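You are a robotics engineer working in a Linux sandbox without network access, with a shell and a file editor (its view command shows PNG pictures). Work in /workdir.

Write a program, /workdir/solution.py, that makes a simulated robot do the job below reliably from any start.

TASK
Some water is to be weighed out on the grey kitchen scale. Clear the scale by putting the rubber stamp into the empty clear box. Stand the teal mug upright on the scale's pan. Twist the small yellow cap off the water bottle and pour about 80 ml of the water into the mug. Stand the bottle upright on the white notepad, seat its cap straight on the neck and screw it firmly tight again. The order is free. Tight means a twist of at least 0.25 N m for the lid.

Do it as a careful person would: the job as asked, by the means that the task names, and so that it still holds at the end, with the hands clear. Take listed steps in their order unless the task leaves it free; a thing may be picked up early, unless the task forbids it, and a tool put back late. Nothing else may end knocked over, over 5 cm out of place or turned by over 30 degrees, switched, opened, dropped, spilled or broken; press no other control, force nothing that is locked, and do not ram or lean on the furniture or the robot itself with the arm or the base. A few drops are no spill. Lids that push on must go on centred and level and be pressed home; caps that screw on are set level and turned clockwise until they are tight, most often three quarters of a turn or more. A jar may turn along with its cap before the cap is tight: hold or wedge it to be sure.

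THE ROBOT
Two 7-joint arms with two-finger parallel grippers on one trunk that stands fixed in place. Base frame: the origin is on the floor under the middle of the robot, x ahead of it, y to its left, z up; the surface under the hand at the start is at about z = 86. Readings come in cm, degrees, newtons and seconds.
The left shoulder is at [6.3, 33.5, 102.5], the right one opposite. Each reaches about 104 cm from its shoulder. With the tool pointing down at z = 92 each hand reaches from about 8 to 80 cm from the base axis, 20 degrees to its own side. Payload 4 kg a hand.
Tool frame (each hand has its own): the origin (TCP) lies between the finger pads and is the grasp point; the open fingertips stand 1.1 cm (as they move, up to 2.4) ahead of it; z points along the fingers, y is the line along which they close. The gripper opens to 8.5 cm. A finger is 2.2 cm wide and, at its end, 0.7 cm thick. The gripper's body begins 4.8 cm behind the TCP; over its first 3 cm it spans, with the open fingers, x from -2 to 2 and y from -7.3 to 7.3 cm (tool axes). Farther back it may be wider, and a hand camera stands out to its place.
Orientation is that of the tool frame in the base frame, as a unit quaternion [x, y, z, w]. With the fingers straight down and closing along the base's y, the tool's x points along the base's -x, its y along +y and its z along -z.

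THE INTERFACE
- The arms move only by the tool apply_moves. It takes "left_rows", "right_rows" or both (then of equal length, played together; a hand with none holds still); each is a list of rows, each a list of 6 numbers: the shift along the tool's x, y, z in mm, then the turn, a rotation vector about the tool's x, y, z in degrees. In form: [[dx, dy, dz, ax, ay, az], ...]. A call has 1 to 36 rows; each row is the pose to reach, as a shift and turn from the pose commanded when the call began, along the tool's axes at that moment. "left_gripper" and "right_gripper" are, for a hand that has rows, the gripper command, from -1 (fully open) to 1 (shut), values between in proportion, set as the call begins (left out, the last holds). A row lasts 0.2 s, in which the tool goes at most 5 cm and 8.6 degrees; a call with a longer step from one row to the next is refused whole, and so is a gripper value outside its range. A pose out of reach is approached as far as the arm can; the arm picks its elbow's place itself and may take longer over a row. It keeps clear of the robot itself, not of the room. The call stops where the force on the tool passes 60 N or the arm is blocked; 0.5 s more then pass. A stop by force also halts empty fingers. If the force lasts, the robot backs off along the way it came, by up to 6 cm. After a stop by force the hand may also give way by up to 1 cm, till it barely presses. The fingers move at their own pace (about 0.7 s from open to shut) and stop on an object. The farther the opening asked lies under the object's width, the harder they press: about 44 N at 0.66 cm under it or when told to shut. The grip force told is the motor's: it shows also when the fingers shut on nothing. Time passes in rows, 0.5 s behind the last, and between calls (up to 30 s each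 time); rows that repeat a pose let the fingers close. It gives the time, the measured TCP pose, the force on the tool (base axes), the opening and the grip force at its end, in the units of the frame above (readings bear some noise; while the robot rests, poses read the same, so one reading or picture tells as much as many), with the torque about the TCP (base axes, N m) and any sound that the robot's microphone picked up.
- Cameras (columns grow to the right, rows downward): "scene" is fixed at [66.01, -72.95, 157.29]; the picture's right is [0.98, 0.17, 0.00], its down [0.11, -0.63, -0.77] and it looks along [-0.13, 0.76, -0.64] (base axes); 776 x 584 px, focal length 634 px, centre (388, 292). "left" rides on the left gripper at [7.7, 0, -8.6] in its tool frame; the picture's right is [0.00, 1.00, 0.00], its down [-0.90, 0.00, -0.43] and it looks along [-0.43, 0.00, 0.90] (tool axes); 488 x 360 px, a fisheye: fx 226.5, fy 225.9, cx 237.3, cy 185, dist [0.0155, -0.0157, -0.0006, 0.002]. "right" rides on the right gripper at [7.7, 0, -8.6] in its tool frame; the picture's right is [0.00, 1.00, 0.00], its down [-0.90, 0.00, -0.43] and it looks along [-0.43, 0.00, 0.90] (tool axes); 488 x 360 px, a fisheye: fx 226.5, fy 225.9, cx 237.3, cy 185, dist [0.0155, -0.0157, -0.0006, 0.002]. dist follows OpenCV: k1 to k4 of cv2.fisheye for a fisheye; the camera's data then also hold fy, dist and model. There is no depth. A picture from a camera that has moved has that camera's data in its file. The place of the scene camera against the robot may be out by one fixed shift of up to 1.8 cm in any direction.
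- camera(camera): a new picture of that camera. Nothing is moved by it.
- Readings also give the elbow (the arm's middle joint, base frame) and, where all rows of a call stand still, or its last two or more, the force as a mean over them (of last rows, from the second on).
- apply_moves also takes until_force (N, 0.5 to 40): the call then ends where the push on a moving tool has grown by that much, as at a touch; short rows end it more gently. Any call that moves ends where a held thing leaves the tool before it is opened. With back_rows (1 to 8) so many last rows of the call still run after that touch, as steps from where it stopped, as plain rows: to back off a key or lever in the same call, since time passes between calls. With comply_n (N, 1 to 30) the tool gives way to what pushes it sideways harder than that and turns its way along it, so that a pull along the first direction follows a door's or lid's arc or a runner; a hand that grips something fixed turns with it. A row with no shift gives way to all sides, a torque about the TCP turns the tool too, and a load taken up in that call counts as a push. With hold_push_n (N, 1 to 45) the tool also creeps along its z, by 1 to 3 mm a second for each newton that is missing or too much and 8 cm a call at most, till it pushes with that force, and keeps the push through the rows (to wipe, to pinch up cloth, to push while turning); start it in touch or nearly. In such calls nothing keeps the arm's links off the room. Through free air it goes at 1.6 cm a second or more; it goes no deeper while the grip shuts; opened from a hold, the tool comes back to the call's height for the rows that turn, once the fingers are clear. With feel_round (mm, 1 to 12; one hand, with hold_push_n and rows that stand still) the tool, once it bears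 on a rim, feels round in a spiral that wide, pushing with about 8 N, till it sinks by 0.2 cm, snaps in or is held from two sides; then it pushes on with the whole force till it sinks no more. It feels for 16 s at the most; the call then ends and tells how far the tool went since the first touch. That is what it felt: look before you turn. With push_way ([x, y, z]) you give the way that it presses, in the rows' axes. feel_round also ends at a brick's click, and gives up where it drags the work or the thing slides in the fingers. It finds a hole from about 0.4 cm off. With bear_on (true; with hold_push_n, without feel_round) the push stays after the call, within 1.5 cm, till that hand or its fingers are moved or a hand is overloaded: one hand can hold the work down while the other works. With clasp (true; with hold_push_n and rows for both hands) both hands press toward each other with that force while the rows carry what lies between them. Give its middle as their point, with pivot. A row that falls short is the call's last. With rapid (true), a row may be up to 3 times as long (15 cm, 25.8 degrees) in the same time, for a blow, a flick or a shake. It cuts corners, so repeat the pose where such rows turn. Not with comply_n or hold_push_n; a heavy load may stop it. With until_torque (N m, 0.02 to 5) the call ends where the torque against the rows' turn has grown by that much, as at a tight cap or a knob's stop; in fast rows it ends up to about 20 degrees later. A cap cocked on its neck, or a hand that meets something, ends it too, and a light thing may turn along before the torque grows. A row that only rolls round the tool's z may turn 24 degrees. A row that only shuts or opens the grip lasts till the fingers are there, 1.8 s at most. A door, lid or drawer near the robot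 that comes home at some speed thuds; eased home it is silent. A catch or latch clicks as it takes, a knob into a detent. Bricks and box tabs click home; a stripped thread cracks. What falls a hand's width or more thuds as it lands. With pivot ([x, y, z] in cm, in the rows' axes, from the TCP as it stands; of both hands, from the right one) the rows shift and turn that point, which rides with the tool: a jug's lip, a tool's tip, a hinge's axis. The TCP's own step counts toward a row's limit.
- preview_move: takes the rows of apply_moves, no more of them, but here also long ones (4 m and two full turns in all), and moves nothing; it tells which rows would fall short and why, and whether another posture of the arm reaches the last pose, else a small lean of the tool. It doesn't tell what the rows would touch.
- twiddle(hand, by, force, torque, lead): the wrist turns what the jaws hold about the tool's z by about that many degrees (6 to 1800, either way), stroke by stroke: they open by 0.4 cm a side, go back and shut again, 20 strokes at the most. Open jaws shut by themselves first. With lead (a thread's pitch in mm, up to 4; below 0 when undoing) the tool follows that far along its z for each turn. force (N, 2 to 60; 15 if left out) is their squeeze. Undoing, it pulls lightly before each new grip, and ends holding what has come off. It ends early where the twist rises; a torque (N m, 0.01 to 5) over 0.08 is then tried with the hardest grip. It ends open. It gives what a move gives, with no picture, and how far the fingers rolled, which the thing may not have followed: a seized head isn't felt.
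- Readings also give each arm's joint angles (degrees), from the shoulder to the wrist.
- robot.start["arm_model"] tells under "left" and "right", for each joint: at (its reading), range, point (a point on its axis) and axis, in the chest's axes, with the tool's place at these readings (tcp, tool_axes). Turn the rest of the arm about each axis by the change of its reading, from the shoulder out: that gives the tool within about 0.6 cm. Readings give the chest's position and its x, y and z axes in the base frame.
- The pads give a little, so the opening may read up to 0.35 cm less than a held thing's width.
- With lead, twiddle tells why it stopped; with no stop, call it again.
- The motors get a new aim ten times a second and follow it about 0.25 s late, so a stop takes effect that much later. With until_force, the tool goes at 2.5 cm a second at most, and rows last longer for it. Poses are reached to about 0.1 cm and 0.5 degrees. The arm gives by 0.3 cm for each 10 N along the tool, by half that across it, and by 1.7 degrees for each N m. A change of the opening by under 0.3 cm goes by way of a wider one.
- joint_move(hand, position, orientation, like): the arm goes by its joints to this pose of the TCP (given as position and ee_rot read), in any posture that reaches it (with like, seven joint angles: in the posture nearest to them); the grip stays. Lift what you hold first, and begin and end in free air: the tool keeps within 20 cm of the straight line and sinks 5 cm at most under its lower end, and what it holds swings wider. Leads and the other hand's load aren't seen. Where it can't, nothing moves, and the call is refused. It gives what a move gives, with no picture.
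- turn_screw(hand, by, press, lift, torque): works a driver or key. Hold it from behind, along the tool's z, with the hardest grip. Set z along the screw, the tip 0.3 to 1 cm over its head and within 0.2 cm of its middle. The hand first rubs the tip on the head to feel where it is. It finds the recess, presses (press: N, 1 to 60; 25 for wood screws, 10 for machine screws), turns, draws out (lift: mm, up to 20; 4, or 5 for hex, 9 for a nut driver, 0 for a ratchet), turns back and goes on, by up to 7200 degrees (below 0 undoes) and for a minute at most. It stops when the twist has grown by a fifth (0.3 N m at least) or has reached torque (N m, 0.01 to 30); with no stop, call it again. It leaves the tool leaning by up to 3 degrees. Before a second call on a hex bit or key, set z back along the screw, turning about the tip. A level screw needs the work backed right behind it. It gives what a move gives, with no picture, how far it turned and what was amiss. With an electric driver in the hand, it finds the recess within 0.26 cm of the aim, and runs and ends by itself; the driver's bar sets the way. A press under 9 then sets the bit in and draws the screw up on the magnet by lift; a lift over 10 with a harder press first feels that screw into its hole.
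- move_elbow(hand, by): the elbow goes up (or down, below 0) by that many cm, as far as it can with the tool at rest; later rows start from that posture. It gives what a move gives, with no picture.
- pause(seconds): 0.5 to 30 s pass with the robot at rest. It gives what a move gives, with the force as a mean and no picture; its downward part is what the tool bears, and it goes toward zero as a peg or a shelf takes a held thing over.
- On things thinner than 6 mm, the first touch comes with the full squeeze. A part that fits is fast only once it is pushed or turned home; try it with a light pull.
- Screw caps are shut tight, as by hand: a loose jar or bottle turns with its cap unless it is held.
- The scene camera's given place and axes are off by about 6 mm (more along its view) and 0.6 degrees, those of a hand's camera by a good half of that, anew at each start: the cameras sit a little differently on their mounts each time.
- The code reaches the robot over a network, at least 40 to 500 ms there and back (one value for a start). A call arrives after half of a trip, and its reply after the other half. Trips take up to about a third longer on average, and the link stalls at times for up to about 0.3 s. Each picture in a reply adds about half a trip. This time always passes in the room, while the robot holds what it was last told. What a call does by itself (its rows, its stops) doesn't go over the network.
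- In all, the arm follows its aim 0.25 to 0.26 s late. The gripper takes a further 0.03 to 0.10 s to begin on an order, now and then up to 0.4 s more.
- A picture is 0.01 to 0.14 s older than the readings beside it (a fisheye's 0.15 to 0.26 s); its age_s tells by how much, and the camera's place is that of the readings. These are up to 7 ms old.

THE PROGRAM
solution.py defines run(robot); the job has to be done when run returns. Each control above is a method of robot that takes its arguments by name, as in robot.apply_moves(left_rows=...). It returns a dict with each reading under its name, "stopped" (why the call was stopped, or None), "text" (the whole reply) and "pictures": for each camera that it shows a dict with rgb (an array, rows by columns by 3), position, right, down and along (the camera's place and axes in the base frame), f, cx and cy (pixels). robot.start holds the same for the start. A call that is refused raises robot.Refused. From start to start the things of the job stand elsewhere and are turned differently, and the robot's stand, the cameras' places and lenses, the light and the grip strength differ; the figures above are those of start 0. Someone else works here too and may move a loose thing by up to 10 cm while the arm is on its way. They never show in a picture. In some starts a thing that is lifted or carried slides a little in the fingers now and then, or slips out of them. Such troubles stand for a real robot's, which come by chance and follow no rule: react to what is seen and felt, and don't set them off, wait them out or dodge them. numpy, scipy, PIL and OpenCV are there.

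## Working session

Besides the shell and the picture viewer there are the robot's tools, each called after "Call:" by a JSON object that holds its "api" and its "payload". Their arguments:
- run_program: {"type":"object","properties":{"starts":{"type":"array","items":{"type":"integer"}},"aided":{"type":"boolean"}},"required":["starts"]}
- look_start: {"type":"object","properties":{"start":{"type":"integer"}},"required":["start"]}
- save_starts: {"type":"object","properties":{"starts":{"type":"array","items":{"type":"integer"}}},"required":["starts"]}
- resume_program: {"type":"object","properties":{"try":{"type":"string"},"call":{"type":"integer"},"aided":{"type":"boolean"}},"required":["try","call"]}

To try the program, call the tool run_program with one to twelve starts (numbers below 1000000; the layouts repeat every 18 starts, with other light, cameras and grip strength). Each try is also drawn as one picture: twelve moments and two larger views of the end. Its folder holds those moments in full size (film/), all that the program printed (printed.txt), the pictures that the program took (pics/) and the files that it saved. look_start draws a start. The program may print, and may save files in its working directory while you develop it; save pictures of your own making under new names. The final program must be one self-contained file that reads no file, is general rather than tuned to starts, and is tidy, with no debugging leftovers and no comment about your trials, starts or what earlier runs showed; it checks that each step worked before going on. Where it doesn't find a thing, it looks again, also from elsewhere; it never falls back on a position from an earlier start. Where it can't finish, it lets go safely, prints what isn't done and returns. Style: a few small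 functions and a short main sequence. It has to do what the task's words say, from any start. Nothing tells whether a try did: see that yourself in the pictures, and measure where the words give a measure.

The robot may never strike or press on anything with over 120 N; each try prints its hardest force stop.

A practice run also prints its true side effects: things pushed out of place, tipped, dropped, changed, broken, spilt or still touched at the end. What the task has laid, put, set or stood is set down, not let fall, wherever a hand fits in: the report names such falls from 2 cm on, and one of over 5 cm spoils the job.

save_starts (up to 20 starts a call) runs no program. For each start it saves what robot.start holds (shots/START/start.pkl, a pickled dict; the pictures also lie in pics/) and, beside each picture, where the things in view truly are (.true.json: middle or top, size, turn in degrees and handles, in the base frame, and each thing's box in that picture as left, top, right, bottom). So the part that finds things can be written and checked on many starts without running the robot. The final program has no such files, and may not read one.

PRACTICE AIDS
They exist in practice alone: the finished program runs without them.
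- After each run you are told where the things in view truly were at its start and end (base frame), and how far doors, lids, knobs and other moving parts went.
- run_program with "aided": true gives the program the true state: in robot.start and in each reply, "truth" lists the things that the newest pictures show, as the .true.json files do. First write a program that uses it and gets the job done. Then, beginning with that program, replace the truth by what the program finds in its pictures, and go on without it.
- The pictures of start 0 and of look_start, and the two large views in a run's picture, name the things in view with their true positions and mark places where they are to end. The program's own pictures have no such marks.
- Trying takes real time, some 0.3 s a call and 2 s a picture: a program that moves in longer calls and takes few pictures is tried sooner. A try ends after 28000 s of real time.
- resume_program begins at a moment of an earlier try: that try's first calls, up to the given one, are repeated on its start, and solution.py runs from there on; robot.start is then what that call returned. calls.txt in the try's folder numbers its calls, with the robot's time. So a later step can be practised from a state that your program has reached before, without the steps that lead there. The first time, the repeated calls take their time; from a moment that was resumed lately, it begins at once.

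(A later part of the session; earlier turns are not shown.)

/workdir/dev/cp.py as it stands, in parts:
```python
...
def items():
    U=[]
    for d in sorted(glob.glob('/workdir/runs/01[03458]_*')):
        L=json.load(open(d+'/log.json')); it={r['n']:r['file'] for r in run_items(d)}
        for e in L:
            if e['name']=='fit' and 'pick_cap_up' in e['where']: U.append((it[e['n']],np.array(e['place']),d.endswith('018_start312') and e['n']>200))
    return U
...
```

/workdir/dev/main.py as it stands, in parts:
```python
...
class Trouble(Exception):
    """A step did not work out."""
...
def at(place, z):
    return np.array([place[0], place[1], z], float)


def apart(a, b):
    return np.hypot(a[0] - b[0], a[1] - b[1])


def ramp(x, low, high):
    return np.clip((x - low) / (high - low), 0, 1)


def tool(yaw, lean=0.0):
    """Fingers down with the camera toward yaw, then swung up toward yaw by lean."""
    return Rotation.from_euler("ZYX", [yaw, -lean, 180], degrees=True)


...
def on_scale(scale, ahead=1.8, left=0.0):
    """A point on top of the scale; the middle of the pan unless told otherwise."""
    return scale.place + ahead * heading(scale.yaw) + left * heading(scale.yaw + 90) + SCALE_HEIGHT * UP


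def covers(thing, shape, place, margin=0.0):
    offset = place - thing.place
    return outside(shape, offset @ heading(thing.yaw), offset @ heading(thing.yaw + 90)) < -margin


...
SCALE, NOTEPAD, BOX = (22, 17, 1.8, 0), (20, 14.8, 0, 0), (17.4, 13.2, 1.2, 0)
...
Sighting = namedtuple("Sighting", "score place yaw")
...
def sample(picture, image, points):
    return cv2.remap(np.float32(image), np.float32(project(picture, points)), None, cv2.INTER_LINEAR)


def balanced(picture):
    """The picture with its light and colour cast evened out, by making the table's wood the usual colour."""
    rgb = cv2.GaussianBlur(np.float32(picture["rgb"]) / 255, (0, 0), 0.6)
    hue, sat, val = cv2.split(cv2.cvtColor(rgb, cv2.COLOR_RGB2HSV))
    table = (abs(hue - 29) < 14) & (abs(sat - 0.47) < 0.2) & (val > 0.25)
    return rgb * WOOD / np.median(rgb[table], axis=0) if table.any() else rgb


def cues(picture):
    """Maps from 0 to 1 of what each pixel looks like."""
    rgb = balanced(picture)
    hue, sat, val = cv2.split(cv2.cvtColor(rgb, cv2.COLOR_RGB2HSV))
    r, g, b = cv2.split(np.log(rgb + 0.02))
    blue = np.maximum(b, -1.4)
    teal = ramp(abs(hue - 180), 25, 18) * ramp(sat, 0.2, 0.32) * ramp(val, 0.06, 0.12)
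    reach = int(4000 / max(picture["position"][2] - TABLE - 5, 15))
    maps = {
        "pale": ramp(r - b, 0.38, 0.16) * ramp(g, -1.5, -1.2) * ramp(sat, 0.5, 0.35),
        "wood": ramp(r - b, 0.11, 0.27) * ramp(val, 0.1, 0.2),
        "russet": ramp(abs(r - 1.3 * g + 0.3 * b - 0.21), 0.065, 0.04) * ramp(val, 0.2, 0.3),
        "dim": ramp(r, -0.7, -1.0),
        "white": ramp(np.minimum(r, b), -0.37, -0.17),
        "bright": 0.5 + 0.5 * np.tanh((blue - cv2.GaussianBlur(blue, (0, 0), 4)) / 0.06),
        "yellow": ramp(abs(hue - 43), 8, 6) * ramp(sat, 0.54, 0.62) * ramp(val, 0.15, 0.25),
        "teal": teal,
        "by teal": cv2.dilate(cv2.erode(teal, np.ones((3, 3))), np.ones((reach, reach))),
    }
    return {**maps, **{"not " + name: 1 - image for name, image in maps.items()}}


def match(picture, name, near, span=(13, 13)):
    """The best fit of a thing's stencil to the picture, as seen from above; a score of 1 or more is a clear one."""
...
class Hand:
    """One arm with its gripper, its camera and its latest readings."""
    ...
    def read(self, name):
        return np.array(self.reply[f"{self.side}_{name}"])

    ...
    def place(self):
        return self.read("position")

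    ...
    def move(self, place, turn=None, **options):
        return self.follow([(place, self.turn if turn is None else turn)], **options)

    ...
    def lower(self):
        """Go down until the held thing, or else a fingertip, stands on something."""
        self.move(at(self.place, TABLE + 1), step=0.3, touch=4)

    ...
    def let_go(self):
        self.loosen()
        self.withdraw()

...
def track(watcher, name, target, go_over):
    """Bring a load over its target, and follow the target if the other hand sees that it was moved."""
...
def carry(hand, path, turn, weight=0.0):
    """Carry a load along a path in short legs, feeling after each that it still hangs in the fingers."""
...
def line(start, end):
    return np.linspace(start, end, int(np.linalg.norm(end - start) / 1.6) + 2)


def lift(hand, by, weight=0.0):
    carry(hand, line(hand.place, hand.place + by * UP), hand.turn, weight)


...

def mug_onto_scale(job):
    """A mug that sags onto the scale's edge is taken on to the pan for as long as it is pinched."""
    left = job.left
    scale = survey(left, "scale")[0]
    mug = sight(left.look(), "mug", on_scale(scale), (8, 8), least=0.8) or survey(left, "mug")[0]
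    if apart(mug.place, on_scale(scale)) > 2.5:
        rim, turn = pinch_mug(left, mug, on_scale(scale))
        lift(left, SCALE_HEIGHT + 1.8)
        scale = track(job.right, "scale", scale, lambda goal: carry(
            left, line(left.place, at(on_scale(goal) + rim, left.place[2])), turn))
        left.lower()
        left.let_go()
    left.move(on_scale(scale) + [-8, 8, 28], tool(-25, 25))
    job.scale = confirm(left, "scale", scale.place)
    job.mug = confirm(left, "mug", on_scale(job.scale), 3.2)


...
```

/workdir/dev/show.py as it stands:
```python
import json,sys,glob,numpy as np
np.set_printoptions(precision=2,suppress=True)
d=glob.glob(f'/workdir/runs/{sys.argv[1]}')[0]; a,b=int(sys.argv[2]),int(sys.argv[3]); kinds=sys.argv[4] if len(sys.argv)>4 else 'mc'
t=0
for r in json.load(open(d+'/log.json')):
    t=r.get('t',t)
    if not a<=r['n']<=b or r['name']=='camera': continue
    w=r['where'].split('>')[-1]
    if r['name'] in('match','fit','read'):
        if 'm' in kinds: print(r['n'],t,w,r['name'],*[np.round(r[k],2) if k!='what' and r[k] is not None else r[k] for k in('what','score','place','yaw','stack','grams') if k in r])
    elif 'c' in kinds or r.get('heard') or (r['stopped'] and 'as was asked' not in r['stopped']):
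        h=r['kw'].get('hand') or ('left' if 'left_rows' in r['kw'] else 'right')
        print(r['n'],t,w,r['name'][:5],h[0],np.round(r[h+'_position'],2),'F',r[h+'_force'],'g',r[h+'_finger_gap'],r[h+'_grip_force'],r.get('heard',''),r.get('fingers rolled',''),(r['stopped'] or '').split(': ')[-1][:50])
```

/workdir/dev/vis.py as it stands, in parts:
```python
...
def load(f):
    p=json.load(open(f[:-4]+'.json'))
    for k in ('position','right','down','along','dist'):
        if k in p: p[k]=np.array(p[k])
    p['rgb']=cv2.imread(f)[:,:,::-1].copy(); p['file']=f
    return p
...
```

Call:
{"api": "resume_program", "payload": {"try": "040_start352", "call": 218, "aided": true}}

```text
start 352: the program ran to its end; ended at 391 s after 48 calls; force stops 0; side effects: water is still touched; water/cap is still touched; picture: runs/044_start352/film.png
truly, at the start (base frame, cm): rubber stamp middle [59.3, 10.0, 91.7], turned -5.0 degrees; plastic box middle [91.3, -0.7, 89.3], turned -156.0 degrees; mug middle [67.1, 30.4, 90.7], turned -12.0 degrees; kitchen scale pan top [65.8, 6.0, 87.8], turned -90.0 degrees; water bottle middle [85.0, -23.5, 96.6], turned 95.0 degrees; notepad middle [45.9, -34.0, 86.4], turned -12.0 degrees; kitchen scale tare button middle [55.4, 0.5, 87.9], slid to -0.0 (shut 0.0, open 0.2)
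truly, at the end (base frame, cm): rubber stamp middle [91.8, -0.3, 90.3], turned -3.0 degrees; plastic box middle [91.3, -0.7, 89.3], turned -156.0 degrees; mug middle [68.2, 5.6, 92.5], turned -24.0 degrees; kitchen scale pan top [65.8, 6.0, 87.8], turned -90.0 degrees; water bottle middle [46.4, 6.7, 96.7], turned 143.0 degrees; notepad middle [45.9, -34.0, 86.4], turned -12.0 degrees; lid middle [46.4, 6.7, 107.0], turned -22.0 degrees; kitchen scale tare button middle [55.4, 0.5, 87.9], slid to -0.0 (shut 0.0, open 0.2); kitchen scale middle [64.0, 6.0, 86.9], turned -90.0 degrees
truly, parts that move: kitchen scale tare button slides from 0 (shut) to 2 (open) mm: -0 at the start, -0 to -0 on the way, -0 at the end; print key slides from 0 (shut) to 2 (open) mm: -0 at the start, -0 to -0 on the way, -0 at the end; label printer switch turns from -10 (shut) to 10 (open) degrees: -10 at the start, -10 to -10 on the way, -10 at the end; spray trigger turns from 0 (shut) to 17 (open) degrees: -0 at the start, -0 to -0 on the way, -0 at the end; label printer lid turns from 0 (shut) to 105 (open) degrees: -0 at the start, -0 to -0 on the way, -0 at the end
open 0.0 -163.0 107.0 145.0
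0 0.02 -164.0 107.0 145.0
2 0.4 -164.0 107.0 144.0
4 0.58 -165.0 107.0 144.0
6 0.85 -164.0 107.0 143.0
8 0.91 -164.0 107.0 143.0
10 0.93 -165.0 107.0 143.0
12 1.09 -165.0 107.0 143.0
14 1.05 -165.0 107.0 143.0
16 0.99 -165.0 107.0 143.0
18 1.0 -165.0 107.0 143.0
20 0.99 -165.0 107.0 143.0
```

```bash
cd /workdir && python3 - <<'E'
p='dev/main.py'
s=open(p).read()
def rep(old,new):
    global s
    assert s.count(old)==1,old
    s=s.replace(old,new)
rep('''def mug_onto_scale(job):
    """A mug that sags onto the scale's edge is taken on to the pan for as long as it is pinched."""
''','''def carry_mug(hand, scale, rim, turn):
    """Cross onto the scale by feel, and rise if the mug has sagged so far that it meets the edge."""
    goal = on_scale(scale) + rim
    path = line(hand.place, at(goal, hand.place[2]))
    carry(hand, [hand.place] + [place for place in path[1:] if not covers(scale, SCALE, place, -9)], hand.turn)
    for _ in range(4):
        if not hand.move(at(goal, hand.place[2]), turn, step=0.7, touch=2):
            return
        lift(hand, 1.3)
    raise Trouble("the mug keeps meeting something")


def mug_onto_scale(job):
''')
rep('''        scale = track(job.right, "scale", scale, lambda goal: carry(
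            left, line(left.place, at(on_scale(goal) + rim, left.place[2])), turn))
''','''        scale = track(job.right, "scale", scale, lambda goal: carry_mug(left, goal, rim, turn))
''')
open(p,'w').write(s)
E
cat > dev/t_sag.py <<'E'
def _run(robot):
    left = Hand(robot, "left")
    scale = Sighting(1, np.array([54, 1, 86.]), 0)
    def tell():
        r = robot.camera(camera="scene")
        print([(t["name"], t["centre"], t["tilt"], t["foot_top_z"]) for t in r["truth"] if t["name"] in ("mug", "kitchen scale")])
    carry_mug(left, scale, np.array([2.0, 3.1, 8.7]), tool(-33)); tell()
    left.lower(); left.let_go(); tell()
    for e in _LOG:
        if e["name"] == "apply_moves": print(e["t"], e["left_position"], e["left_force"], (e["stopped"] or "")[:20])
E
cat dev/main.py dev/shim.py dev/t_sag.py > solution.py
```

```text
(no output)
```

Call:
{"api": "resume_program", "payload": {"try": "040_start350", "call": 42, "aided": true}}

```text
start 350: the program ran to its end; ended at 102 s after 10 calls; force stops 0; side effects: none; picture: runs/045_start350/film.png
truly, at the start (base frame, cm): rubber stamp middle [48.6, 6.9, 91.7], turned 2.0 degrees; plastic box middle [77.7, -8.5, 89.3], turned -19.0 degrees; mug middle [53.6, 34.6, 90.7], turned -34.0 degrees; kitchen scale pan top [55.8, 1.0, 87.8], turned -90.0 degrees; water bottle middle [68.3, -29.0, 96.6], turned 7.0 degrees; notepad middle [43.8, -18.2, 86.4], turned 84.0 degrees; kitchen scale tare button middle [45.4, -4.5, 87.9], slid to -0.0 (shut 0.0, open 0.2); kitchen scale middle [54.0, 1.0, 86.9], turned -90.0 degrees; lid middle [68.3, -29.0, 107.0], turned 7.0 degrees
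truly, at the end (base frame, cm): rubber stamp middle [78.0, -8.1, 90.3], turned 1.0 degrees; plastic box middle [77.7, -8.5, 89.3], turned -19.0 degrees; mug middle [55.9, -0.4, 92.5], turned -81.0 degrees; kitchen scale pan top [55.8, 1.0, 87.8], turned -90.0 degrees; water bottle middle [68.3, -29.0, 96.6], turned 7.0 degrees; notepad middle [43.8, -18.2, 86.4], turned 84.0 degrees; lid middle [68.3, -29.0, 107.0], turned 7.0 degrees; kitchen scale middle [54.0, 1.0, 86.9], turned -90.0 degrees; kitchen scale tare button middle [45.4, -4.5, 87.9], slid to -0.0 (shut 0.0, open 0.2)
truly, parts that move: kitchen scale tare button slides from 0 (shut) to 2 (open) mm: -0 at the start, -0 to -0 on the way, -0 at the end; print key slides from 0 (shut) to 2 (open) mm: -0 at the start, -0 to -0 on the way, -0 at the end; label printer switch turns from -10 (shut) to 10 (open) degrees: -10 at the start, -10 to -10 on the way, -10 at the end
[('mug', [56.0, -0.5, 93.5], 5, [88.2, 98.8]), ('kitchen scale', [54.0, 1.0, 86.9], 0, [86.0, 87.8])]
[('mug', [55.9, -0.4, 92.5], 0, [87.8, 97.3]), ('kitchen scale', [54.0, 1.0, 86.9], 0, [86.0, 87.8])]
83.8 [55.21, 19.3, 98.51] [0.0, 0.2, -2.1] 
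86.6 [55.77, 16.02, 98.46] [0.7, 0.7, -1.9] stopped in row 7 (le
87.7 [55.71, 16.02, 99.68] [0.0, -0.5, -2.9] 
93.5 [57.7, 4.03, 99.73] [0.2, 0.4, -3.2] 
96.1 [57.79, 4.01, 98.92] [-0.7, -0.3, -2.3] stopped in row 5 (le
97.5 [57.81, 3.98, 98.94] [0.0, 0.0, 0.7] 
99.2 [57.73, 3.89, 106.91] [0.4, 0.0, -0.4] 
100.8 [57.92, 4.04, 117.11] [0.9, -0.2, -0.9]
```

```bash
cd /workdir && awk '{ if (length($0) > 120) print FILENAME": "FNR": "length($0) }' dev/main.py; cp dev/main.py dev/main_046.py; cat dev/main.py dev/shim.py > solution.py
```

```text
(no output)
```

Call:
{"api": "run_program", "payload": {"starts": [359,360,361,362,363,364,365,366,367,368,369,370]}}

```text
start 359: the program ran to its end; ended at 369 s after 254 calls; force stops 0; side effects: none; picture: runs/046_start359/film.png
truly, at the start (base frame, cm): rubber stamp middle [63.4, 10.4, 91.7], turned 147.0 degrees; plastic box middle [90.2, -2.2, 89.3], turned -59.0 degrees; mug middle [53.0, 47.4, 90.7], turned -41.0 degrees; kitchen scale pan top [60.8, 6.0, 87.8], turned -90.0 degrees; water bottle middle [73.6, -12.7, 96.6], turned -100.0 degrees; notepad middle [51.3, -29.4, 86.4], turned 1.0 degrees; kitchen scale tare button middle [50.4, 0.5, 87.9], slid to -0.0 (shut 0.0, open 0.2); lid middle [73.6, -12.7, 107.0], turned -100.0 degrees; kitchen scale middle [59.0, 6.0, 86.9], turned -90.0 degrees
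truly, at the end (base frame, cm): rubber stamp middle [90.6, -1.7, 90.3], turned 147.0 degrees; plastic box middle [90.2, -2.2, 89.3], turned -59.0 degrees; mug middle [62.0, 4.9, 92.5], turned -74.0 degrees; kitchen scale pan top [60.8, 6.0, 87.8], turned -90.0 degrees; water bottle middle [52.0, -30.3, 97.4], turned -75.0 degrees; notepad middle [51.3, -29.4, 86.4], turned 1.0 degrees; lid middle [52.0, -30.3, 107.8], turned 104.0 degrees
truly, parts that move: kitchen scale tare button slides from 0 (shut) to 2 (open) mm: -0 at the start, -0 to -0 on the way, -0 at the end; print key slides from 0 (shut) to 2 (open) mm: -0 at the start, -0 to -0 on the way, -0 at the end; label printer switch turns from -10 (shut) to 10 (open) degrees: -10 at the start, -10 to -10 on the way, -10 at the end; spray trigger turns from 0 (shut) to 17 (open) degrees: -0 at the start, -0 to -0 on the way, -0 at the end; label printer lid turns from 0 (shut) to 105 (open) degrees: -0 at the start, -0 to -0 on the way, -0 at the end; stapler arm turns from 0 (shut) to 9 (open) degrees: -0 at the start, -0 to -0 on the way, -0 at the end
poured 81 g into the mug of 300 g
cap turned by 264 degrees: the twist at the wrist rose to the torque asked for
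Done.

start 360: the program ran to its end; ended at 377 s after 254 calls; force stops 0; side effects: none; picture: runs/046_start360/film.png
truly, at the start (base frame, cm): rubber stamp middle [65.9, 12.1, 91.7], turned -2.0 degrees; plastic box middle [88.3, -7.0, 89.3], turned -8.0 degrees; mug middle [62.3, 42.5, 90.7], turned 31.0 degrees; kitchen scale pan top [60.8, 11.0, 87.8], turned -90.0 degrees; water bottle middle [80.9, -31.7, 96.6], turned -53.0 degrees; notepad middle [46.2, -20.8, 86.4], turned -42.0 degrees; kitchen scale tare button middle [50.4, 5.5, 87.9], slid to -0.0 (shut 0.0, open 0.2); kitchen scale middle [59.0, 11.0, 86.9], turned -90.0 degrees
truly, at the end (base frame, cm): rubber stamp middle [88.6, -8.0, 90.3], turned -11.0 degrees; plastic box middle [88.3, -7.0, 89.3], turned -8.0 degrees; mug middle [63.1, 10.1, 92.5], turned -6.0 degrees; kitchen scale pan top [60.8, 11.0, 87.8], turned -90.0 degrees; water bottle middle [46.0, -20.4, 97.4], turned -15.0 degrees; notepad middle [46.2, -20.8, 86.4], turned -42.0 degrees; lid middle [46.0, -20.4, 107.8], turned 169.0 degrees
truly, parts that move: kitchen scale tare button slides from 0 (shut) to 2 (open) mm: -0 at the start, -0 to -0 on the way, -0 at the end; print key slides from 0 (shut) to 2 (open) mm: -0 at the start, -0 to -0 on the way, -0 at the end; spray trigger turns from 0 (shut) to 17 (open) degrees: -0 at the start, -0 to -0 on the way, -0 at the end; label printer switch turns from -10 (shut) to 10 (open) degrees: -10 at the start, -10 to -10 on the way, -10 at the end; label printer lid turns from 0 (shut) to 105 (open) degrees: -0 at the start, -0 to -0 on the way, -0 at the end
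poured 79 g into the mug of 300 g
cap turned by 274 degrees: the twist at the wrist rose to the torque asked for
Done.

start 361: the program ran to its end; ended at 431 s after 248 calls; force stops 0; side effects: none; picture: runs/046_start361/film.png
truly, at the start (base frame, cm): rubber stamp middle [62.3, 2.9, 91.7], turned -13.0 degrees; plastic box middle [75.1, -14.7, 89.3], turned -101.0 degrees; mug middle [50.0, 22.9, 90.7], turned 63.0 degrees; kitchen scale pan top [60.8, 6.0, 87.8], turned -90.0 degrees; water bottle middle [39.6, -34.1, 96.6], turned 167.0 degrees; notepad middle [50.1, -15.9, 86.4], turned 170.0 degrees; lid middle [39.6, -34.1, 107.0], turned 167.0 degrees; kitchen scale tare button middle [50.4, 0.5, 87.9], slid to -0.0 (shut 0.0, open 0.2); kitchen scale middle [59.0, 6.0, 86.9], turned -90.0 degrees
truly, at the end (base frame, cm): rubber stamp middle [75.9, -14.5, 90.3], turned -19.0 degrees; plastic box middle [75.1, -14.7, 89.3], turned -101.0 degrees; mug middle [62.4, 7.3, 92.5], turned 45.0 degrees; kitchen scale pan top [60.8, 6.0, 87.8], turned -90.0 degrees; water bottle middle [50.8, -15.3, 97.4], turned 164.0 degrees; notepad middle [50.1, -15.9, 86.4], turned 170.0 degrees; lid middle [50.8, -15.3, 107.8], turned -13.0 degrees
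truly, parts that move: kitchen scale tare button slides from 0 (shut) to 2 (open) mm: -0 at the start, -0 to -0 on the way, -0 at the end; spray trigger turns from 0 (shut) to 17 (open) degrees: -0 at the start, -0 to -0 on the way, -0 at the end; top drawer cabinet drawer slides from 0 (shut) to 395 (open) mm: 0 at the start, 0 to 0 on the way, 0 at the end
poured 81 g into the mug of 300 g
cap turned by 264 degrees: the twist at the wrist rose to the torque asked for
Done.

start 362: the program ran to its end; ended at 474 s after 255 calls; force stops 0; side effects: none; picture: runs/046_start362/film.png
truly, at the start (base frame, cm): rubber stamp middle [64.9, 1.3, 91.7], turned -158.0 degrees; plastic box middle [93.5, -2.7, 89.3], turned -128.0 degrees; mug middle [44.5, 42.7, 90.7], turned 83.0 degrees; kitchen scale pan top [60.8, 6.0, 87.8], turned -90.0 degrees; water bottle middle [48.6, -34.1, 96.6], turned 157.0 degrees; notepad middle [68.2, -19.5, 86.4], turned -138.0 degrees; lid middle [48.6, -34.1, 107.0], turned 157.0 degrees; kitchen scale tare button middle [50.4, 0.5, 87.9], slid to -0.0 (shut 0.0, open 0.2); kitchen scale middle [59.0, 6.0, 86.9], turned -90.0 degrees
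truly, at the end (base frame, cm): rubber stamp middle [93.8, -3.4, 90.3], turned -152.0 degrees; plastic box middle [93.5, -2.7, 89.3], turned -128.0 degrees; mug middle [61.7, 6.8, 92.5], turned 49.0 degrees; kitchen scale pan top [60.8, 6.0, 87.8], turned -90.0 degrees; water bottle middle [67.9, -18.6, 97.4], turned 141.0 degrees; notepad middle [68.2, -19.5, 86.4], turned -138.0 degrees; lid middle [67.9, -18.6, 107.8], turned -39.0 degrees
truly, parts that move: kitchen scale tare button slides from 0 (shut) to 2 (open) mm: -0 at the start, -0 to -0 on the way, -0 at the end; spray trigger turns from 0 (shut) to 17 (open) degrees: -0 at the start, -0 to -0 on the way, -0 at the end; label printer lid turns from 0 (shut) to 105 (open) degrees: -0 at the start, -0 to -0 on the way, -0 at the end
poured 82 g into the mug of 300 g
cap turned by 274 degrees: the twist at the wrist rose to the torque asked for
Done.

start 363: the program ran to its end; ended at 423 s after 250 calls; force stops 0; side effects: none; picture: runs/046_start363/film.png
truly, at the start (base frame, cm): rubber stamp middle [67.8, 3.4, 91.7], turned 122.0 degrees; plastic box middle [94.4, 0.9, 89.3], turned -70.0 degrees; mug middle [48.7, 45.4, 90.7], turned -116.0 degrees; kitchen scale pan top [60.8, 6.0, 87.8], turned -90.0 degrees; water bottle middle [54.5, -38.8, 96.6], turned -128.0 degrees; notepad middle [67.8, -17.6, 86.4], turned 85.0 degrees; lid middle [54.5, -38.8, 107.0], turned -128.0 degrees; kitchen scale tare button middle [50.4, 0.5, 87.9], slid to -0.0 (shut 0.0, open 0.2); kitchen scale middle [59.0, 6.0, 86.9], turned -90.0 degrees
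truly, at the end (base frame, cm): rubber stamp middle [93.7, 1.5, 90.3], turned 128.0 degrees; plastic box middle [94.4, 0.9, 89.3], turned -70.0 degrees; mug middle [59.7, 8.2, 92.5], turned 133.0 degrees; kitchen scale pan top [60.8, 6.0, 87.8], turned -90.0 degrees; water bottle middle [68.3, -17.0, 97.4], turned -133.0 degrees; notepad middle [67.8, -17.6, 86.4], turned 85.0 degrees; lid middle [68.3, -17.0, 107.8], turned 47.0 degrees
truly, parts that move: kitchen scale tare button slides from 0 (shut) to 2 (open) mm: -0 at the start, -0 to -0 on the way, -0 at the end; print key slides from 0 (shut) to 2 (open) mm: -0 at the start, -0 to -0 on the way, -0 at the end; spray trigger turns from 0 (shut) to 17 (open) degrees: -0 at the start, -0 to -0 on the way, -0 at the end; label printer switch turns from -10 (shut) to 10 (open) degrees: -10 at the start, -10 to -10 on the way, -10 at the end; label printer lid turns from 0 (shut) to 105 (open) degrees: -0 at the start, -0 to -0 on the way, -0 at the end; stapler arm turns from 0 (shut) to 9 (open) degrees: -0 at the start, -0 to -0 on the way, -0 at the end; top drawer cabinet drawer slides from 0 (shut) to 395 (open) mm: 0 at the start, 0 to 0 on the way, 0 at the end
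poured 76 g into the mug of 300 g
cap turned by 273 degrees: the twist at the wrist rose to the torque asked for
Done.

start 364: the program ran to its end; ended at 483 s after 265 calls; force stops 0; side effects: none; picture: runs/046_start364/film.png
truly, at the start (base frame, cm): rubber stamp middle [54.5, 3.7, 91.7], turned 135.0 degrees; plastic box middle [86.7, -6.5, 89.3], turned -137.0 degrees; mug middle [54.9, 16.4, 90.7], turned -161.0 degrees; kitchen scale pan top [60.8, 1.0, 87.8], turned -90.0 degrees; water bottle middle [77.1, -32.4, 96.6], turned -175.0 degrees; notepad middle [45.3, -36.6, 86.4], turned 144.0 degrees; kitchen scale tare button middle [50.4, -4.5, 87.9], slid to -0.0 (shut 0.0, open 0.2); kitchen scale middle [59.0, 1.0, 86.9], turned -90.0 degrees
truly, at the end (base frame, cm): rubber stamp middle [86.9, -6.5, 90.3], turned 140.0 degrees; plastic box middle [86.7, -6.5, 89.3], turned -137.0 degrees; mug middle [59.9, 2.0, 92.5], turned 139.0 degrees; kitchen scale pan top [60.8, 1.0, 87.8], turned -90.0 degrees; water bottle middle [45.9, -35.2, 97.4], turned -135.0 degrees; notepad middle [45.3, -36.6, 86.4], turned 144.0 degrees; lid middle [45.9, -35.2, 107.8], turned 44.0 degrees
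truly, parts that move: kitchen scale tare button slides from 0 (shut) to 2 (open) mm: -0 at the start, -0 to -0 on the way, -0 at the end; print key slides from 0 (shut) to 2 (open) mm: -0 at the start, -0 to -0 on the way, -0 at the end; spray trigger turns from 0 (shut) to 17 (open) degrees: -0 at the start, -0 to -0 on the way, -0 at the end; label printer switch turns from -10 (shut) to 10 (open) degrees: -10 at the start, -10 to -10 on the way, -10 at the end; label printer lid turns from 0 (shut) to 105 (open) degrees: -0 at the start, -0 to -0 on the way, -0 at the end
poured 84 g into the mug of 300 g
cap turned by 264 degrees: the twist at the wrist rose to the torque asked for
Done.

start 365: the program ran to its end; ended at 366 s after 244 calls; force stops 0; side effects: none; picture: runs/046_start365/film.png
truly, at the start (base frame, cm): rubber stamp middle [62.1, 11.5, 91.7], turned 128.0 degrees; plastic box middle [87.3, -2.3, 89.3], turned -94.0 degrees; mug middle [45.8, 30.9, 90.7], turned 4.0 degrees; kitchen scale pan top [55.8, 6.0, 87.8], turned -90.0 degrees; water bottle middle [45.3, -29.6, 96.6], turned -127.0 degrees; notepad middle [52.9, -14.4, 86.4], turned -89.0 degrees; lid middle [45.3, -29.6, 107.0], turned -127.0 degrees; kitchen scale tare button middle [45.4, 0.5, 87.9], slid to -0.0 (shut 0.0, open 0.2); kitchen scale middle [54.0, 6.0, 86.9], turned -90.0 degrees
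truly, at the end (base frame, cm): rubber stamp middle [87.5, -2.7, 90.3], turned 126.0 degrees; plastic box middle [87.3, -2.3, 89.3], turned -94.0 degrees; mug middle [57.3, 5.2, 92.5], turned -20.0 degrees; kitchen scale pan top [55.8, 6.0, 87.8], turned -90.0 degrees; water bottle middle [52.3, -14.4, 97.4], turned -135.0 degrees; notepad middle [52.9, -14.4, 86.4], turned -89.0 degrees; lid middle [52.3, -14.4, 107.8], turned 50.0 degrees
truly, parts that move: kitchen scale tare button slides from 0 (shut) to 2 (open) mm: -0 at the start, -0 to -0 on the way, -0 at the end; print key slides from 0 (shut) to 2 (open) mm: -0 at the start, -0 to -0 on the way, -0 at the end; label printer switch turns from -10 (shut) to 10 (open) degrees: -10 at the start, -10 to -10 on the way, -10 at the end; label printer lid turns from 0 (shut) to 105 (open) degrees: -0 at the start, -0 to -0 on the way, -0 at the end; spray trigger turns from 0 (shut) to 17 (open) degrees: -0 at the start, -0 to -0 on the way, -0 at the end
poured 80 g into the mug of 300 g
cap turned by 249 degrees: the twist at the wrist rose to the torque asked for
Done.

start 366: the program ran to its end; ended at 350 s after 238 calls; force stops 0; side effects: none; picture: runs/046_start366/film.png
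truly, at the start (base frame, cm): rubber stamp middle [66.4, 9.1, 91.7], turned -4.0 degrees; plastic box middle [86.5, -15.8, 89.3], turned -138.0 degrees; mug middle [78.4, 26.7, 90.7], turned -55.0 degrees; kitchen scale pan top [65.8, 6.0, 87.8], turned -90.0 degrees; water bottle middle [49.6, -35.5, 96.6], turned -131.0 degrees; notepad middle [47.2, -12.7, 86.4], turned -90.0 degrees; lid middle [49.6, -35.5, 107.0], turned -131.0 degrees; kitchen scale tare button middle [55.4, 0.5, 87.9], slid to -0.0 (shut 0.0, open 0.2)
truly, at the end (base frame, cm): rubber stamp middle [85.9, -15.1, 90.3], turned -13.0 degrees; plastic box middle [86.5, -15.8, 89.3], turned -138.0 degrees; mug middle [66.4, 4.7, 92.5], turned -69.0 degrees; kitchen scale pan top [65.8, 6.0, 87.8], turned -90.0 degrees; water bottle middle [47.1, -12.7, 97.4], turned -134.0 degrees; notepad middle [47.2, -12.7, 86.4], turned -90.0 degrees; lid middle [47.1, -12.7, 107.8], turned 44.0 degrees
truly, parts that move: kitchen scale tare button slides from 0 (shut) to 2 (open) mm: -0 at the start, -0 to -0 on the way, -0 at the end; top drawer cabinet drawer slides from 0 (shut) to 395 (open) mm: 0 at the start, 0 to 0 on the way, 0 at the end; print key slides from 0 (shut) to 2 (open) mm: -0 at the start, -0 to -0 on the way, -0 at the end; spray trigger turns from 0 (shut) to 17 (open) degrees: -0 at the start, -0 to -0 on the way, -0 at the end; label printer switch turns from -10 (shut) to 10 (open) degrees: -10 at the start, -10 to -10 on the way, -10 at the end; label printer lid turns from 0 (shut) to 105 (open) degrees: -0 at the start, -0 to -0 on the way, -0 at the end
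poured 76 g into the mug of 300 g
cap turned by 264 degrees: the twist at the wrist rose to the torque asked for
Done.

start 367: the program ran to its end; ended at 368 s after 245 calls; force stops 0; side effects: none; picture: runs/046_start367/film.png
truly, at the start (base frame, cm): rubber stamp middle [66.3, -1.8, 91.7], turned -17.0 degrees; plastic box middle [78.6, -7.6, 89.3], turned -1.0 degrees; mug middle [68.8, 17.3, 90.7], turned -88.0 degrees; kitchen scale pan top [60.8, 1.0, 87.8], turned -90.0 degrees; water bottle middle [53.0, -40.5, 96.6], turned 119.0 degrees; notepad middle [46.2, -21.5, 86.4], turned -56.0 degrees; lid middle [53.0, -40.5, 107.0], turned 119.0 degrees; kitchen scale tare button middle [50.4, -4.5, 87.9], slid to -0.0 (shut 0.0, open 0.2); kitchen scale middle [59.0, 1.0, 86.9], turned -90.0 degrees
truly, at the end (base frame, cm): rubber stamp middle [78.4, -7.3, 90.3], turned -17.0 degrees; plastic box middle [78.6, -7.6, 89.3], turned -1.0 degrees; mug middle [61.0, -0.2, 92.5], turned -82.0 degrees; kitchen scale pan top [60.8, 1.0, 87.8], turned -90.0 degrees; water bottle middle [46.1, -21.2, 97.4], turned 135.0 degrees; notepad middle [46.2, -21.5, 86.4], turned -56.0 degrees; lid middle [46.1, -21.2, 107.8], turned -46.0 degrees; kitchen scale tare button middle [50.4, -4.5, 87.9], slid to -0.0 (shut 0.0, open 0.2)
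truly, parts that move: kitchen scale tare button slides from 0 (shut) to 2 (open) mm: -0 at the start, -0 to -0 on the way, -0 at the end; print key slides from 0 (shut) to 2 (open) mm: -0 at the start, -0 to -0 on the way, -0 at the end; spray trigger turns from 0 (shut) to 17 (open) degrees: -0 at the start, -0 to -0 on the way, -0 at the end; label printer switch turns from -10 (shut) to 10 (open) degrees: -10 at the start, -10 to -10 on the way, -10 at the end; label printer lid turns from 0 (shut) to 105 (open) degrees: -0 at the start, -0 to -0 on the way, -0 at the end; top drawer cabinet drawer slides from 0 (shut) to 395 (open) mm: 0 at the start, 0 to 0 on the way, 0 at the end
poured 82 g into the mug of 300 g
cap turned by 264 degrees: the twist at the wrist rose to the torque asked for
Done.

start 368: the program ran to its end; ended at 377 s after 253 calls; force stops 0; side effects: none; picture: runs/046_start368/film.png
truly, at the start (base frame, cm): rubber stamp middle [48.6, 6.9, 91.7], turned 2.0 degrees; plastic box middle [77.7, -8.5, 89.3], turned -19.0 degrees; mug middle [53.6, 34.6, 90.7], turned -34.0 degrees; kitchen scale pan top [55.8, 1.0, 87.8], turned -90.0 degrees; water bottle middle [68.3, -29.0, 96.6], turned 7.0 degrees; notepad middle [43.8, -18.2, 86.4], turned 85.0 degrees; kitchen scale tare button middle [45.4, -4.5, 87.9], slid to -0.0 (shut 0.0, open 0.2); lid middle [68.3, -29.0, 107.0], turned 7.0 degrees; kitchen scale middle [54.0, 1.0, 86.9], turned -90.0 degrees
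truly, at the end (base frame, cm): rubber stamp middle [77.7, -8.5, 90.3], turned 3.0 degrees; plastic box middle [77.7, -8.5, 89.3], turned -19.0 degrees; mug middle [55.9, -0.5, 92.5], turned -85.0 degrees; kitchen scale pan top [55.8, 1.0, 87.8], turned -90.0 degrees; water bottle middle [44.5, -17.8, 97.4], turned 43.0 degrees; notepad middle [43.8, -18.2, 86.4], turned 85.0 degrees; lid middle [44.5, -17.8, 107.8], turned -139.0 degrees; kitchen scale tare button middle [45.4, -4.5, 87.9], slid to -0.0 (shut 0.0, open 0.2)
truly, parts that move: kitchen scale tare button slides from 0 (shut) to 2 (open) mm: -0 at the start, -0 to -0 on the way, -0 at the end; print key slides from 0 (shut) to 2 (open) mm: -0 at the start, -0 to -0 on the way, -0 at the end; spray trigger turns from 0 (shut) to 17 (open) degrees: -0 at the start, -0 to -0 on the way, -0 at the end; label printer switch turns from -10 (shut) to 10 (open) degrees: -10 at the start, -10 to -10 on the way, -10 at the end; stapler arm turns from 0 (shut) to 9 (open) degrees: -0 at the start, -0 to -0 on the way, -0 at the end
poured 83 g into the mug of 300 g
cap turned by 249 degrees: the twist at the wrist rose to the torque asked for
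stand the bottle on the notepad: the load slipped in the right hand
Done.

start 369: the program ran to its end; ended at 382 s after 247 calls; force stops 0; side effects: none; picture: runs/046_start369/film.png
truly, at the start (base frame, cm): rubber stamp middle [55.9, 3.8, 91.7], turned -29.0 degrees; plastic box middle [87.1, -7.6, 89.3], turned -173.0 degrees; mug middle [54.9, 33.2, 90.7], turned -108.0 degrees; kitchen scale pan top [60.8, 6.0, 87.8], turned -90.0 degrees; water bottle middle [72.0, -15.8, 96.6], turned 83.0 degrees; notepad middle [42.3, -17.5, 86.4], turned 36.0 degrees; kitchen scale tare button middle [50.4, 0.5, 87.9], slid to -0.0 (shut 0.0, open 0.2); lid middle [72.0, -15.8, 107.0], turned 83.0 degrees; kitchen scale middle [59.0, 6.0, 86.9], turned -90.0 degrees
truly, at the end (base frame, cm): rubber stamp middle [87.6, -7.3, 90.3], turned -23.0 degrees; plastic box middle [87.1, -7.6, 89.3], turned -173.0 degrees; mug middle [61.7, 4.8, 92.5], turned -81.0 degrees; kitchen scale pan top [60.8, 6.0, 87.8], turned -90.0 degrees; water bottle middle [42.8, -17.2, 97.4], turned 105.0 degrees; notepad middle [42.3, -17.5, 86.4], turned 36.0 degrees; lid middle [42.8, -17.2, 107.8], turned -73.0 degrees
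truly, parts that move: kitchen scale tare button slides from 0 (shut) to 2 (open) mm: -0 at the start, -0 to -0 on the way, -0 at the end; spray trigger turns from 0 (shut) to 17 (open) degrees: -0 at the start, -0 to -0 on the way, -0 at the end; print key slides from 0 (shut) to 2 (open) mm: -0 at the start, -0 to -0 on the way, -0 at the end; label printer switch turns from -10 (shut) to 10 (open) degrees: -10 at the start, -10 to -10 on the way, -10 at the end; top drawer cabinet drawer slides from 0 (shut) to 395 (open) mm: 0 at the start, 0 to 0 on the way, 0 at the end
poured 80 g into the mug of 300 g
cap turned by 249 degrees: the twist at the wrist rose to the torque asked for
Done.

start 370: the program ran to its end; ended at 425 s after 286 calls; force stops 0; side effects: none; picture: runs/046_start370/film.png
truly, at the start (base frame, cm): rubber stamp middle [59.3, 10.0, 91.7], turned -5.0 degrees; plastic box middle [91.3, -0.7, 89.3], turned -156.0 degrees; mug middle [67.1, 30.4, 90.7], turned -12.0 degrees; kitchen scale pan top [65.8, 6.0, 87.8], turned -90.0 degrees; water bottle middle [85.0, -23.5, 96.6], turned 95.0 degrees; notepad middle [45.9, -34.0, 86.4], turned -12.0 degrees; kitchen scale tare button middle [55.4, 0.5, 87.9], slid to -0.0 (shut 0.0, open 0.2); kitchen scale middle [64.0, 6.0, 86.9], turned -90.0 degrees
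truly, at the end (base frame, cm): rubber stamp middle [91.9, -0.8, 90.3], turned -3.0 degrees; plastic box middle [91.3, -0.7, 89.3], turned -156.0 degrees; mug middle [68.1, 5.1, 92.5], turned -27.0 degrees; kitchen scale pan top [65.8, 6.0, 87.8], turned -90.0 degrees; water bottle middle [46.6, -33.4, 97.4], turned 150.0 degrees; notepad middle [45.9, -34.0, 86.4], turned -12.0 degrees; lid middle [46.6, -33.4, 107.8], turned -29.0 degrees
truly, parts that move: kitchen scale tare button slides from 0 (shut) to 2 (open) mm: -0 at the start, -0 to -0 on the way, -0 at the end; print key slides from 0 (shut) to 2 (open) mm: -0 at the start, -0 to -0 on the way, -0 at the end; label printer switch turns from -10 (shut) to 10 (open) degrees: -10 at the start, -10 to -10 on the way, -10 at the end; spray trigger turns from 0 (shut) to 17 (open) degrees: -0 at the start, -0 to -0 on the way, -0 at the end; label printer lid turns from 0 (shut) to 105 (open) degrees: -0 at the start, -0 to -0 on the way, -0 at the end
poured 78 g into the mug of 300 g
screw the cap on: the cap had to be laid ready again
cap turned by 260 degrees: the twist at the wrist rose to the torque asked for
Done.
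```

```bash
cd /workdir && python3 - <<'E'
import json,glob
for d in sorted(glob.glob('runs/046_*')):
    L=json.load(open(d+'/log.json'))
    print(d[-3:],[(e['left_position'],e['left_force']) for e in L if e['name']=='apply_moves' and 'carry_mug' in e['where'] and e['stopped']], end=' ')
    g=[e['grams'] for e in L if e['name']=='read']; k=next(i for i,x in enumerate(g) if x!=g[0]); print(g[0],g[k:k+3],g[-2:])
E
python3 dev/show.py 046_start370 104 116 | cut -c1-150; python3 - <<'E'
import json
L=json.load(open('/workdir/runs/046_start370/log.json'))
for e in L:
    if e['name']=='match' and e['what']=='cap': print(e['n'],e['where'][-30:],[round(x,1) for x in e['near']],round(e['score'],2),[round(x,1) for x in e['place']])
E
```

```text
359 [] 300 [305, 315, 324] [379, 381]
360 [] 300 [306, 313, 326] [379, 379]
361 [] 300 [305, 314, 323] [379, 381]
362 [] 300 [301, 308, 324] [382, 382]
363 [] 300 [302, 304, 321] [379, 376]
364 [([57.81, 16.27, 98.55], [0.6, 0.2, -2.6])] 300 [303, 312, 325] [383, 384]
365 [] 300 [301, 306, 318] [382, 380]
366 [] 300 [301, 309, 319] [379, 376]
367 [] 300 [303, 315, 326] [381, 382]
368 [] 300 [301, 310, 321] [382, 383]
369 [] 300 [303, 313, 324] [380, 380]
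370 [] 300 [302, 309, 321] [379, 378]
104 156.3 centre_over apply l [ 45.13   5.75 113.36] F [-0.1, -0.8, -0.5] g 5.48 0.1   
105 156.3 centre_over fit [44.98  7.05 86.  ] 1.07
106 157.2 twist_cap_off apply l [ 44.77   6.84 110.46] F [0.0, 0.5, -0.5] g 5.48 0.0   
107 158.7 twist_cap_off apply l [ 44.78   6.67 108.45] F [-0.1, -0.1, 0.8] g 5.48 0.1   
108 184.0 twist_cap_off twidd l [ 44.89   6.59 109.23] F [0.3, -0.3, -0.2] g 3.14 47.7  -290.0 it has come off its thread and is still held
109 185.0 carry apply l [ 44.9    6.58 112.33] F [0.6, -0.4, -0.8] g 3.14 47.6   
110 188.1 unwind apply l [ 44.94   6.66 112.37] F [0.3, -0.1, -0.8] g 3.14 47.8   
111 191.4 lay_cap_down apply l [45.29 26.86 89.93] F [0.3, 0.0, 0.7] g 3.14 47.2   
112 193.6 lay_cap_down apply l [45.32 26.98 88.35] F [0.1, 0.4, 1.7] g 3.14 47.7   the force on the tool changed by as much as was as
113 194.7 lay_cap_down apply l [45.32 26.98 88.35] F [-0.3, 0.0, 0.1] g 5.68 0.2   
114 196.1 lay_cap_down apply l [45.36 26.89 96.37] F [-1.0, 0.3, -0.6] g 5.68 0.1   
115 197.9 lay_cap_down apply l [ 45.32  26.93 117.03] F [0.6, 0.8, 0.0] g 5.68 0.1   
116 197.9 see_neck fit [44.73  6.25 86.33] 0.17
211 recap>pick_cap_up [45.2, 26.9, 86.0] 0.72 [46.2, 27.1, 86.0]
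215 ick_cap_up>retrieve_cap>survey [62.0, 0.0, 86.0] 1.78 [46.0, 27.2, 86.0]
217 ck_cap_up>retrieve_cap>confirm [46.0, 27.2, 86.0] 0.46 [45.2, 27.4, 86.0]
236 recap>pick_cap_up [45.2, 26.9, 86.0] 1.74 [46.0, 26.6, 86.0]
```

```bash
cd /workdir && cat > dev/capcheck.py <<'E'
import glob,os,json,cv2,numpy as np,sys
sys.path.insert(0,'/workdir/dev')
import main as M
def load(d,n):
    L=json.load(open(d+'/log.json'))
    cams=[e['n'] for e in L if e['name']=='camera']
    pics=sorted(p for p in glob.glob(d+'/pics/*.png') if not os.path.basename(p).startswith('000'))
    p=pics[cams.index(n)]
    pic={k:(np.array(v) if isinstance(v,list) else v) for k,v in json.load(open(p[:-4]+'.json')).items()}
    pic['rgb']=cv2.imread(p)[...,::-1]
    return pic
if __name__=='__main__':
    for d in sorted(glob.glob('/workdir/runs/0[34]6_*')):
        L=json.load(open(d+'/log.json'))
        for e in L:
            if e['name']=='match' and e['what']=='cap':
                pic=load(d,e['n']); b=M.balanced(pic)
                hsv=cv2.cvtColor(b,cv2.COLOR_RGB2HSV)
                v=M.sample(pic,hsv,(np.array(e['place'])+1.2*M.UP+0.7*M.WAYS)[None])[0]
                s=M.match(pic,'cap',np.array(e['place']),(6,6)).score
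                print(d[-3:],round(e['score'],2),round(float(s),2),np.median(v,0).round(2),end=' | ')
E
python3 dev/capcheck.py; python3 - <<'E'
import sys; sys.path.insert(0,'/workdir/dev')
from capcheck import *
ims=[]
for n in 211,217,236:
    pic=load('/workdir/runs/046_start370',n)
    ims.append(np.vstack([pic['rgb'][...,::-1],np.uint8(255*np.dstack([M.cues(pic)['yellow']]*3))]))
cv2.imwrite('/workdir/pics/c370.png',cv2.resize(np.hstack(ims),None,fx=0.75,fy=0.75,interpolation=cv2.INTER_AREA))
E
```

```text
323 1.88 1.88 [45.01  0.73  0.86] | 324 1.88 1.88 [44.74  0.72  0.87] | 325 1.89 1.89 [44.9   0.71  0.87] | 326 1.89 1.89 [44.95  0.69  0.87] | 327 1.8 1.8 [44.23  0.69  0.88] | 328 1.79 1.79 [44.62  0.68  0.92] | 329 1.92 1.92 [45.63  0.72  0.87] | 330 1.81 1.81 [45.18  0.69  0.88] | 331 1.83 1.83 [44.86  0.71  0.94] | 332 1.92 1.92 [44.99  0.72  0.95] | 333 1.8 1.8 [44.67  0.68  0.84] | 334 1.84 1.84 [45.47  0.7   0.87] | 359 1.84 1.84 [44.28  0.7   0.84] | 360 1.85 1.85 [45.    0.7   0.87] | 361 1.89 1.89 [45.26  0.71  0.89] | 362 1.9 1.9 [45.18  0.71  0.88] | 363 1.76 1.76 [45.06  0.67  0.88] | 364 1.81 1.81 [44.73  0.68  0.92] | 365 1.89 1.89 [45.18  0.69  0.88] | 366 1.78 1.78 [45.04  0.69  0.88] | 367 1.81 1.81 [44.75  0.68  0.93] | 368 1.84 1.84 [44.81  0.67  0.97] | 369 1.88 1.88 [45.31  0.7   0.87] | 370 0.72 0.72 [50.37  0.62  0.77] | 370 1.78 1.78 [45.12  0.67  0.84] | 370 0.46 0.46 [55.68  0.66  0.72] | 370 1.74 1.74 [44.88  0.7   0.81] | 
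```

View /workdir/pics/c370.png

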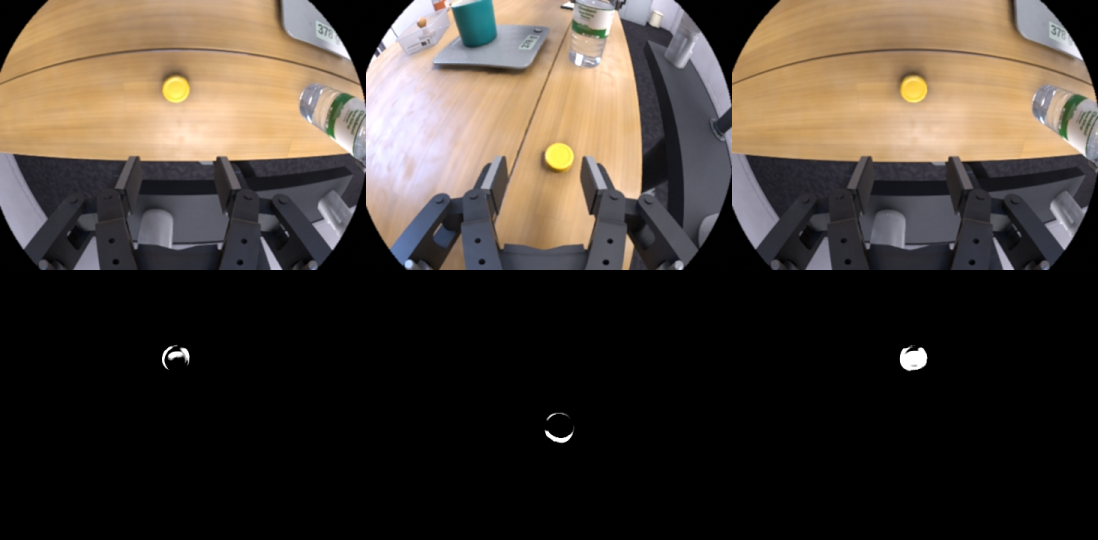

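```bash
cd /workdir && python3 - <<'E'
import sys; sys.path.insert(0,'/workdir/dev')
from capcheck import *
for n,pl in (211,[46.2,27.1,86]),(217,[45.2,27.0,86]),(236,[46,26.6,86]):
    pic=load('/workdir/runs/046_start370',n)
    v=M.sample(pic,pic['rgb'],(np.array(pl)+1.2*M.UP+0.7*M.WAYS)[None])[0]
    w=M.sample(pic,pic['rgb'],(np.array(pl)+4*M.WAYS)[None])[0]
    print(n,np.percentile(v,[5,50,95],axis=0).round().tolist(),np.median(w,0))
E
python3 - <<'E'
p='/workdir/dev/main.py'
s=open(p).read()
def rep(old,new):
    global s
    assert s.count(old)==1,old
    s=s.replace(old,new)
rep('''    reach = int(4000 / max(''','''    glare = ramp(np.float32(picture["rgb"][..., 0]), 240, 250)  # where red is clipped, yellow looks greener and paler
    reach = int(4000 / max(''')
rep('''        "yellow": ramp(abs(hue - 43), 8, 6) * ramp(sat, 0.54, 0.62) * ramp(val, 0.15, 0.25),
''','''        "yellow": ramp(hue, 35, 37) * ramp(hue - 30 * glare, 51, 49) * ramp(sat + 0.1 * glare, 0.54, 0.62)
        * ramp(val, 0.15, 0.25),
''')
open(p,'w').write(s)
E
cat > dev/ycheck.py <<'E'
import sys; sys.path.insert(0,'/workdir/dev')
from capcheck import *
import main_046 as O
from multiprocessing import Pool
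def one(d):
    cv2.setNumThreads(1)
    out=[]
    for e in json.load(open(d+'/log.json')):
        if e['name']=='match' and e['what'] in('cap','bottle'):
            pic=load(d,e['n']); rgb=pic['rgb']
            span=(44,58) if e['where'].endswith('survey') else (13,13)
            row=[]
            for gain in 1,1.2,1.35:
                pic['rgb']=np.uint8(np.clip(rgb*float(gain),0,255))
                for m in O,M:
                    r=m.match(pic,e['what'],np.array(e['near']),span)
                    row.append(float(r.score)*(1 if M.apart(r.place,e['place'])<2.5 else -1))
            out.append((d[-3:],e['n'],e['what'],row))
    return out
R=sum(Pool(4).map(one,sorted(glob.glob('/workdir/runs/0[34]6_*')+glob.glob('/workdir/runs/01[458]_*'))),[])
for w in 'cap','bottle':
    A=np.array([r[3] for r in R if r[2]==w and r[3][0]>0.4])
    print(w,len(A),'min',A.min(0).round(2),'p10',np.percentile(A,10,axis=0).round(2),'wrong place',(A<=-0.6).sum(0),'under 1',(A<1).sum(0))
print([(r[0],r[1],r[2],np.round(r[3],2).tolist()) for r in R if r[3][0]<1 or min(r[3][1::2])<-0.6][:14])
E
python3 dev/ycheck.py
```

```text
211 [[251.0, 221.0, 81.0], [254.0, 229.0, 95.0], [255.0, 243.0, 109.0]] [212.41309 170.31445 118.35547]
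217 [[254.0, 247.0, 88.0], [255.0, 249.0, 91.0], [255.0, 252.0, 95.0]] [216.4375  174.90039 123.38574]
236 [[246.0, 199.0, 67.0], [254.0, 213.0, 77.0], [255.0, 228.0, 100.0]] [206.53906 165.09473 113.0166 ]
cap 66 min [0.46 1.74 0.17 1.59 0.13 1.27] p10 [1.79 1.81 1.75 1.83 0.33 1.85] wrong place [0 0 0 0 0 0] under 1 [ 2  0  6  0 18  0]
bottle 179 min [ 0.44 -2.92  0.45 -3.02 -0.41 -2.98] p10 [ 1.44  1.46  1.34  1.14  1.04 -2.87] wrong place [ 0  2  0 13  0 28] under 1 [ 5  6  6 15 17 28]
[('119', 66, 'bottle', [2.7, 2.7, 2.69, -2.94, 1.34, -2.89]), ('119', 238, 'bottle', [1.18, -2.92, 1.1, -2.86, 0.97, -2.86]), ('121', 70, 'bottle', [0.48, 0.48, 0.49, 0.49, 0.49, -2.87]), ('128', 69, 'bottle', [1.34, 1.34, 1.34, 1.34, 1.34, -2.84]), ('133', 242, 'bottle', [2.62, 2.62, 2.38, 3.04, -0.41, -2.95]), ('141', 62, 'bottle', [3.06, 3.06, 3.06, 3.06, 2.98, -2.93]), ('143', 68, 'bottle', [1.63, 1.65, 1.42, -2.92, 0.82, -2.91]), ('148', 283, 'bottle', [0.36, 0.36, 0.37, 0.37, 0.37, 0.37]), ('301', 70, 'bottle', [0.44, 0.44, 0.45, -2.91, 0.41, -2.85]), ('302', 66, 'bottle', [0.31, 0.31, 0.32, 0.32, 0.32, 0.32]), ('302', 240, 'bottle', [1.18, 1.18, 1.15, 1.51, 1.08, -2.96]), ('303', 62, 'bottle', [3.0, 3.0, 3.0, 3.26, 2.57, -2.91]), ('304', 71, 'bottle', [1.19, 1.19, 1.18, 2.26, 1.11, -2.93]), ('305', 68, 'bottle', [1.44, 1.44, 1.44, 1.44, 1.43, -2.71])]
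```

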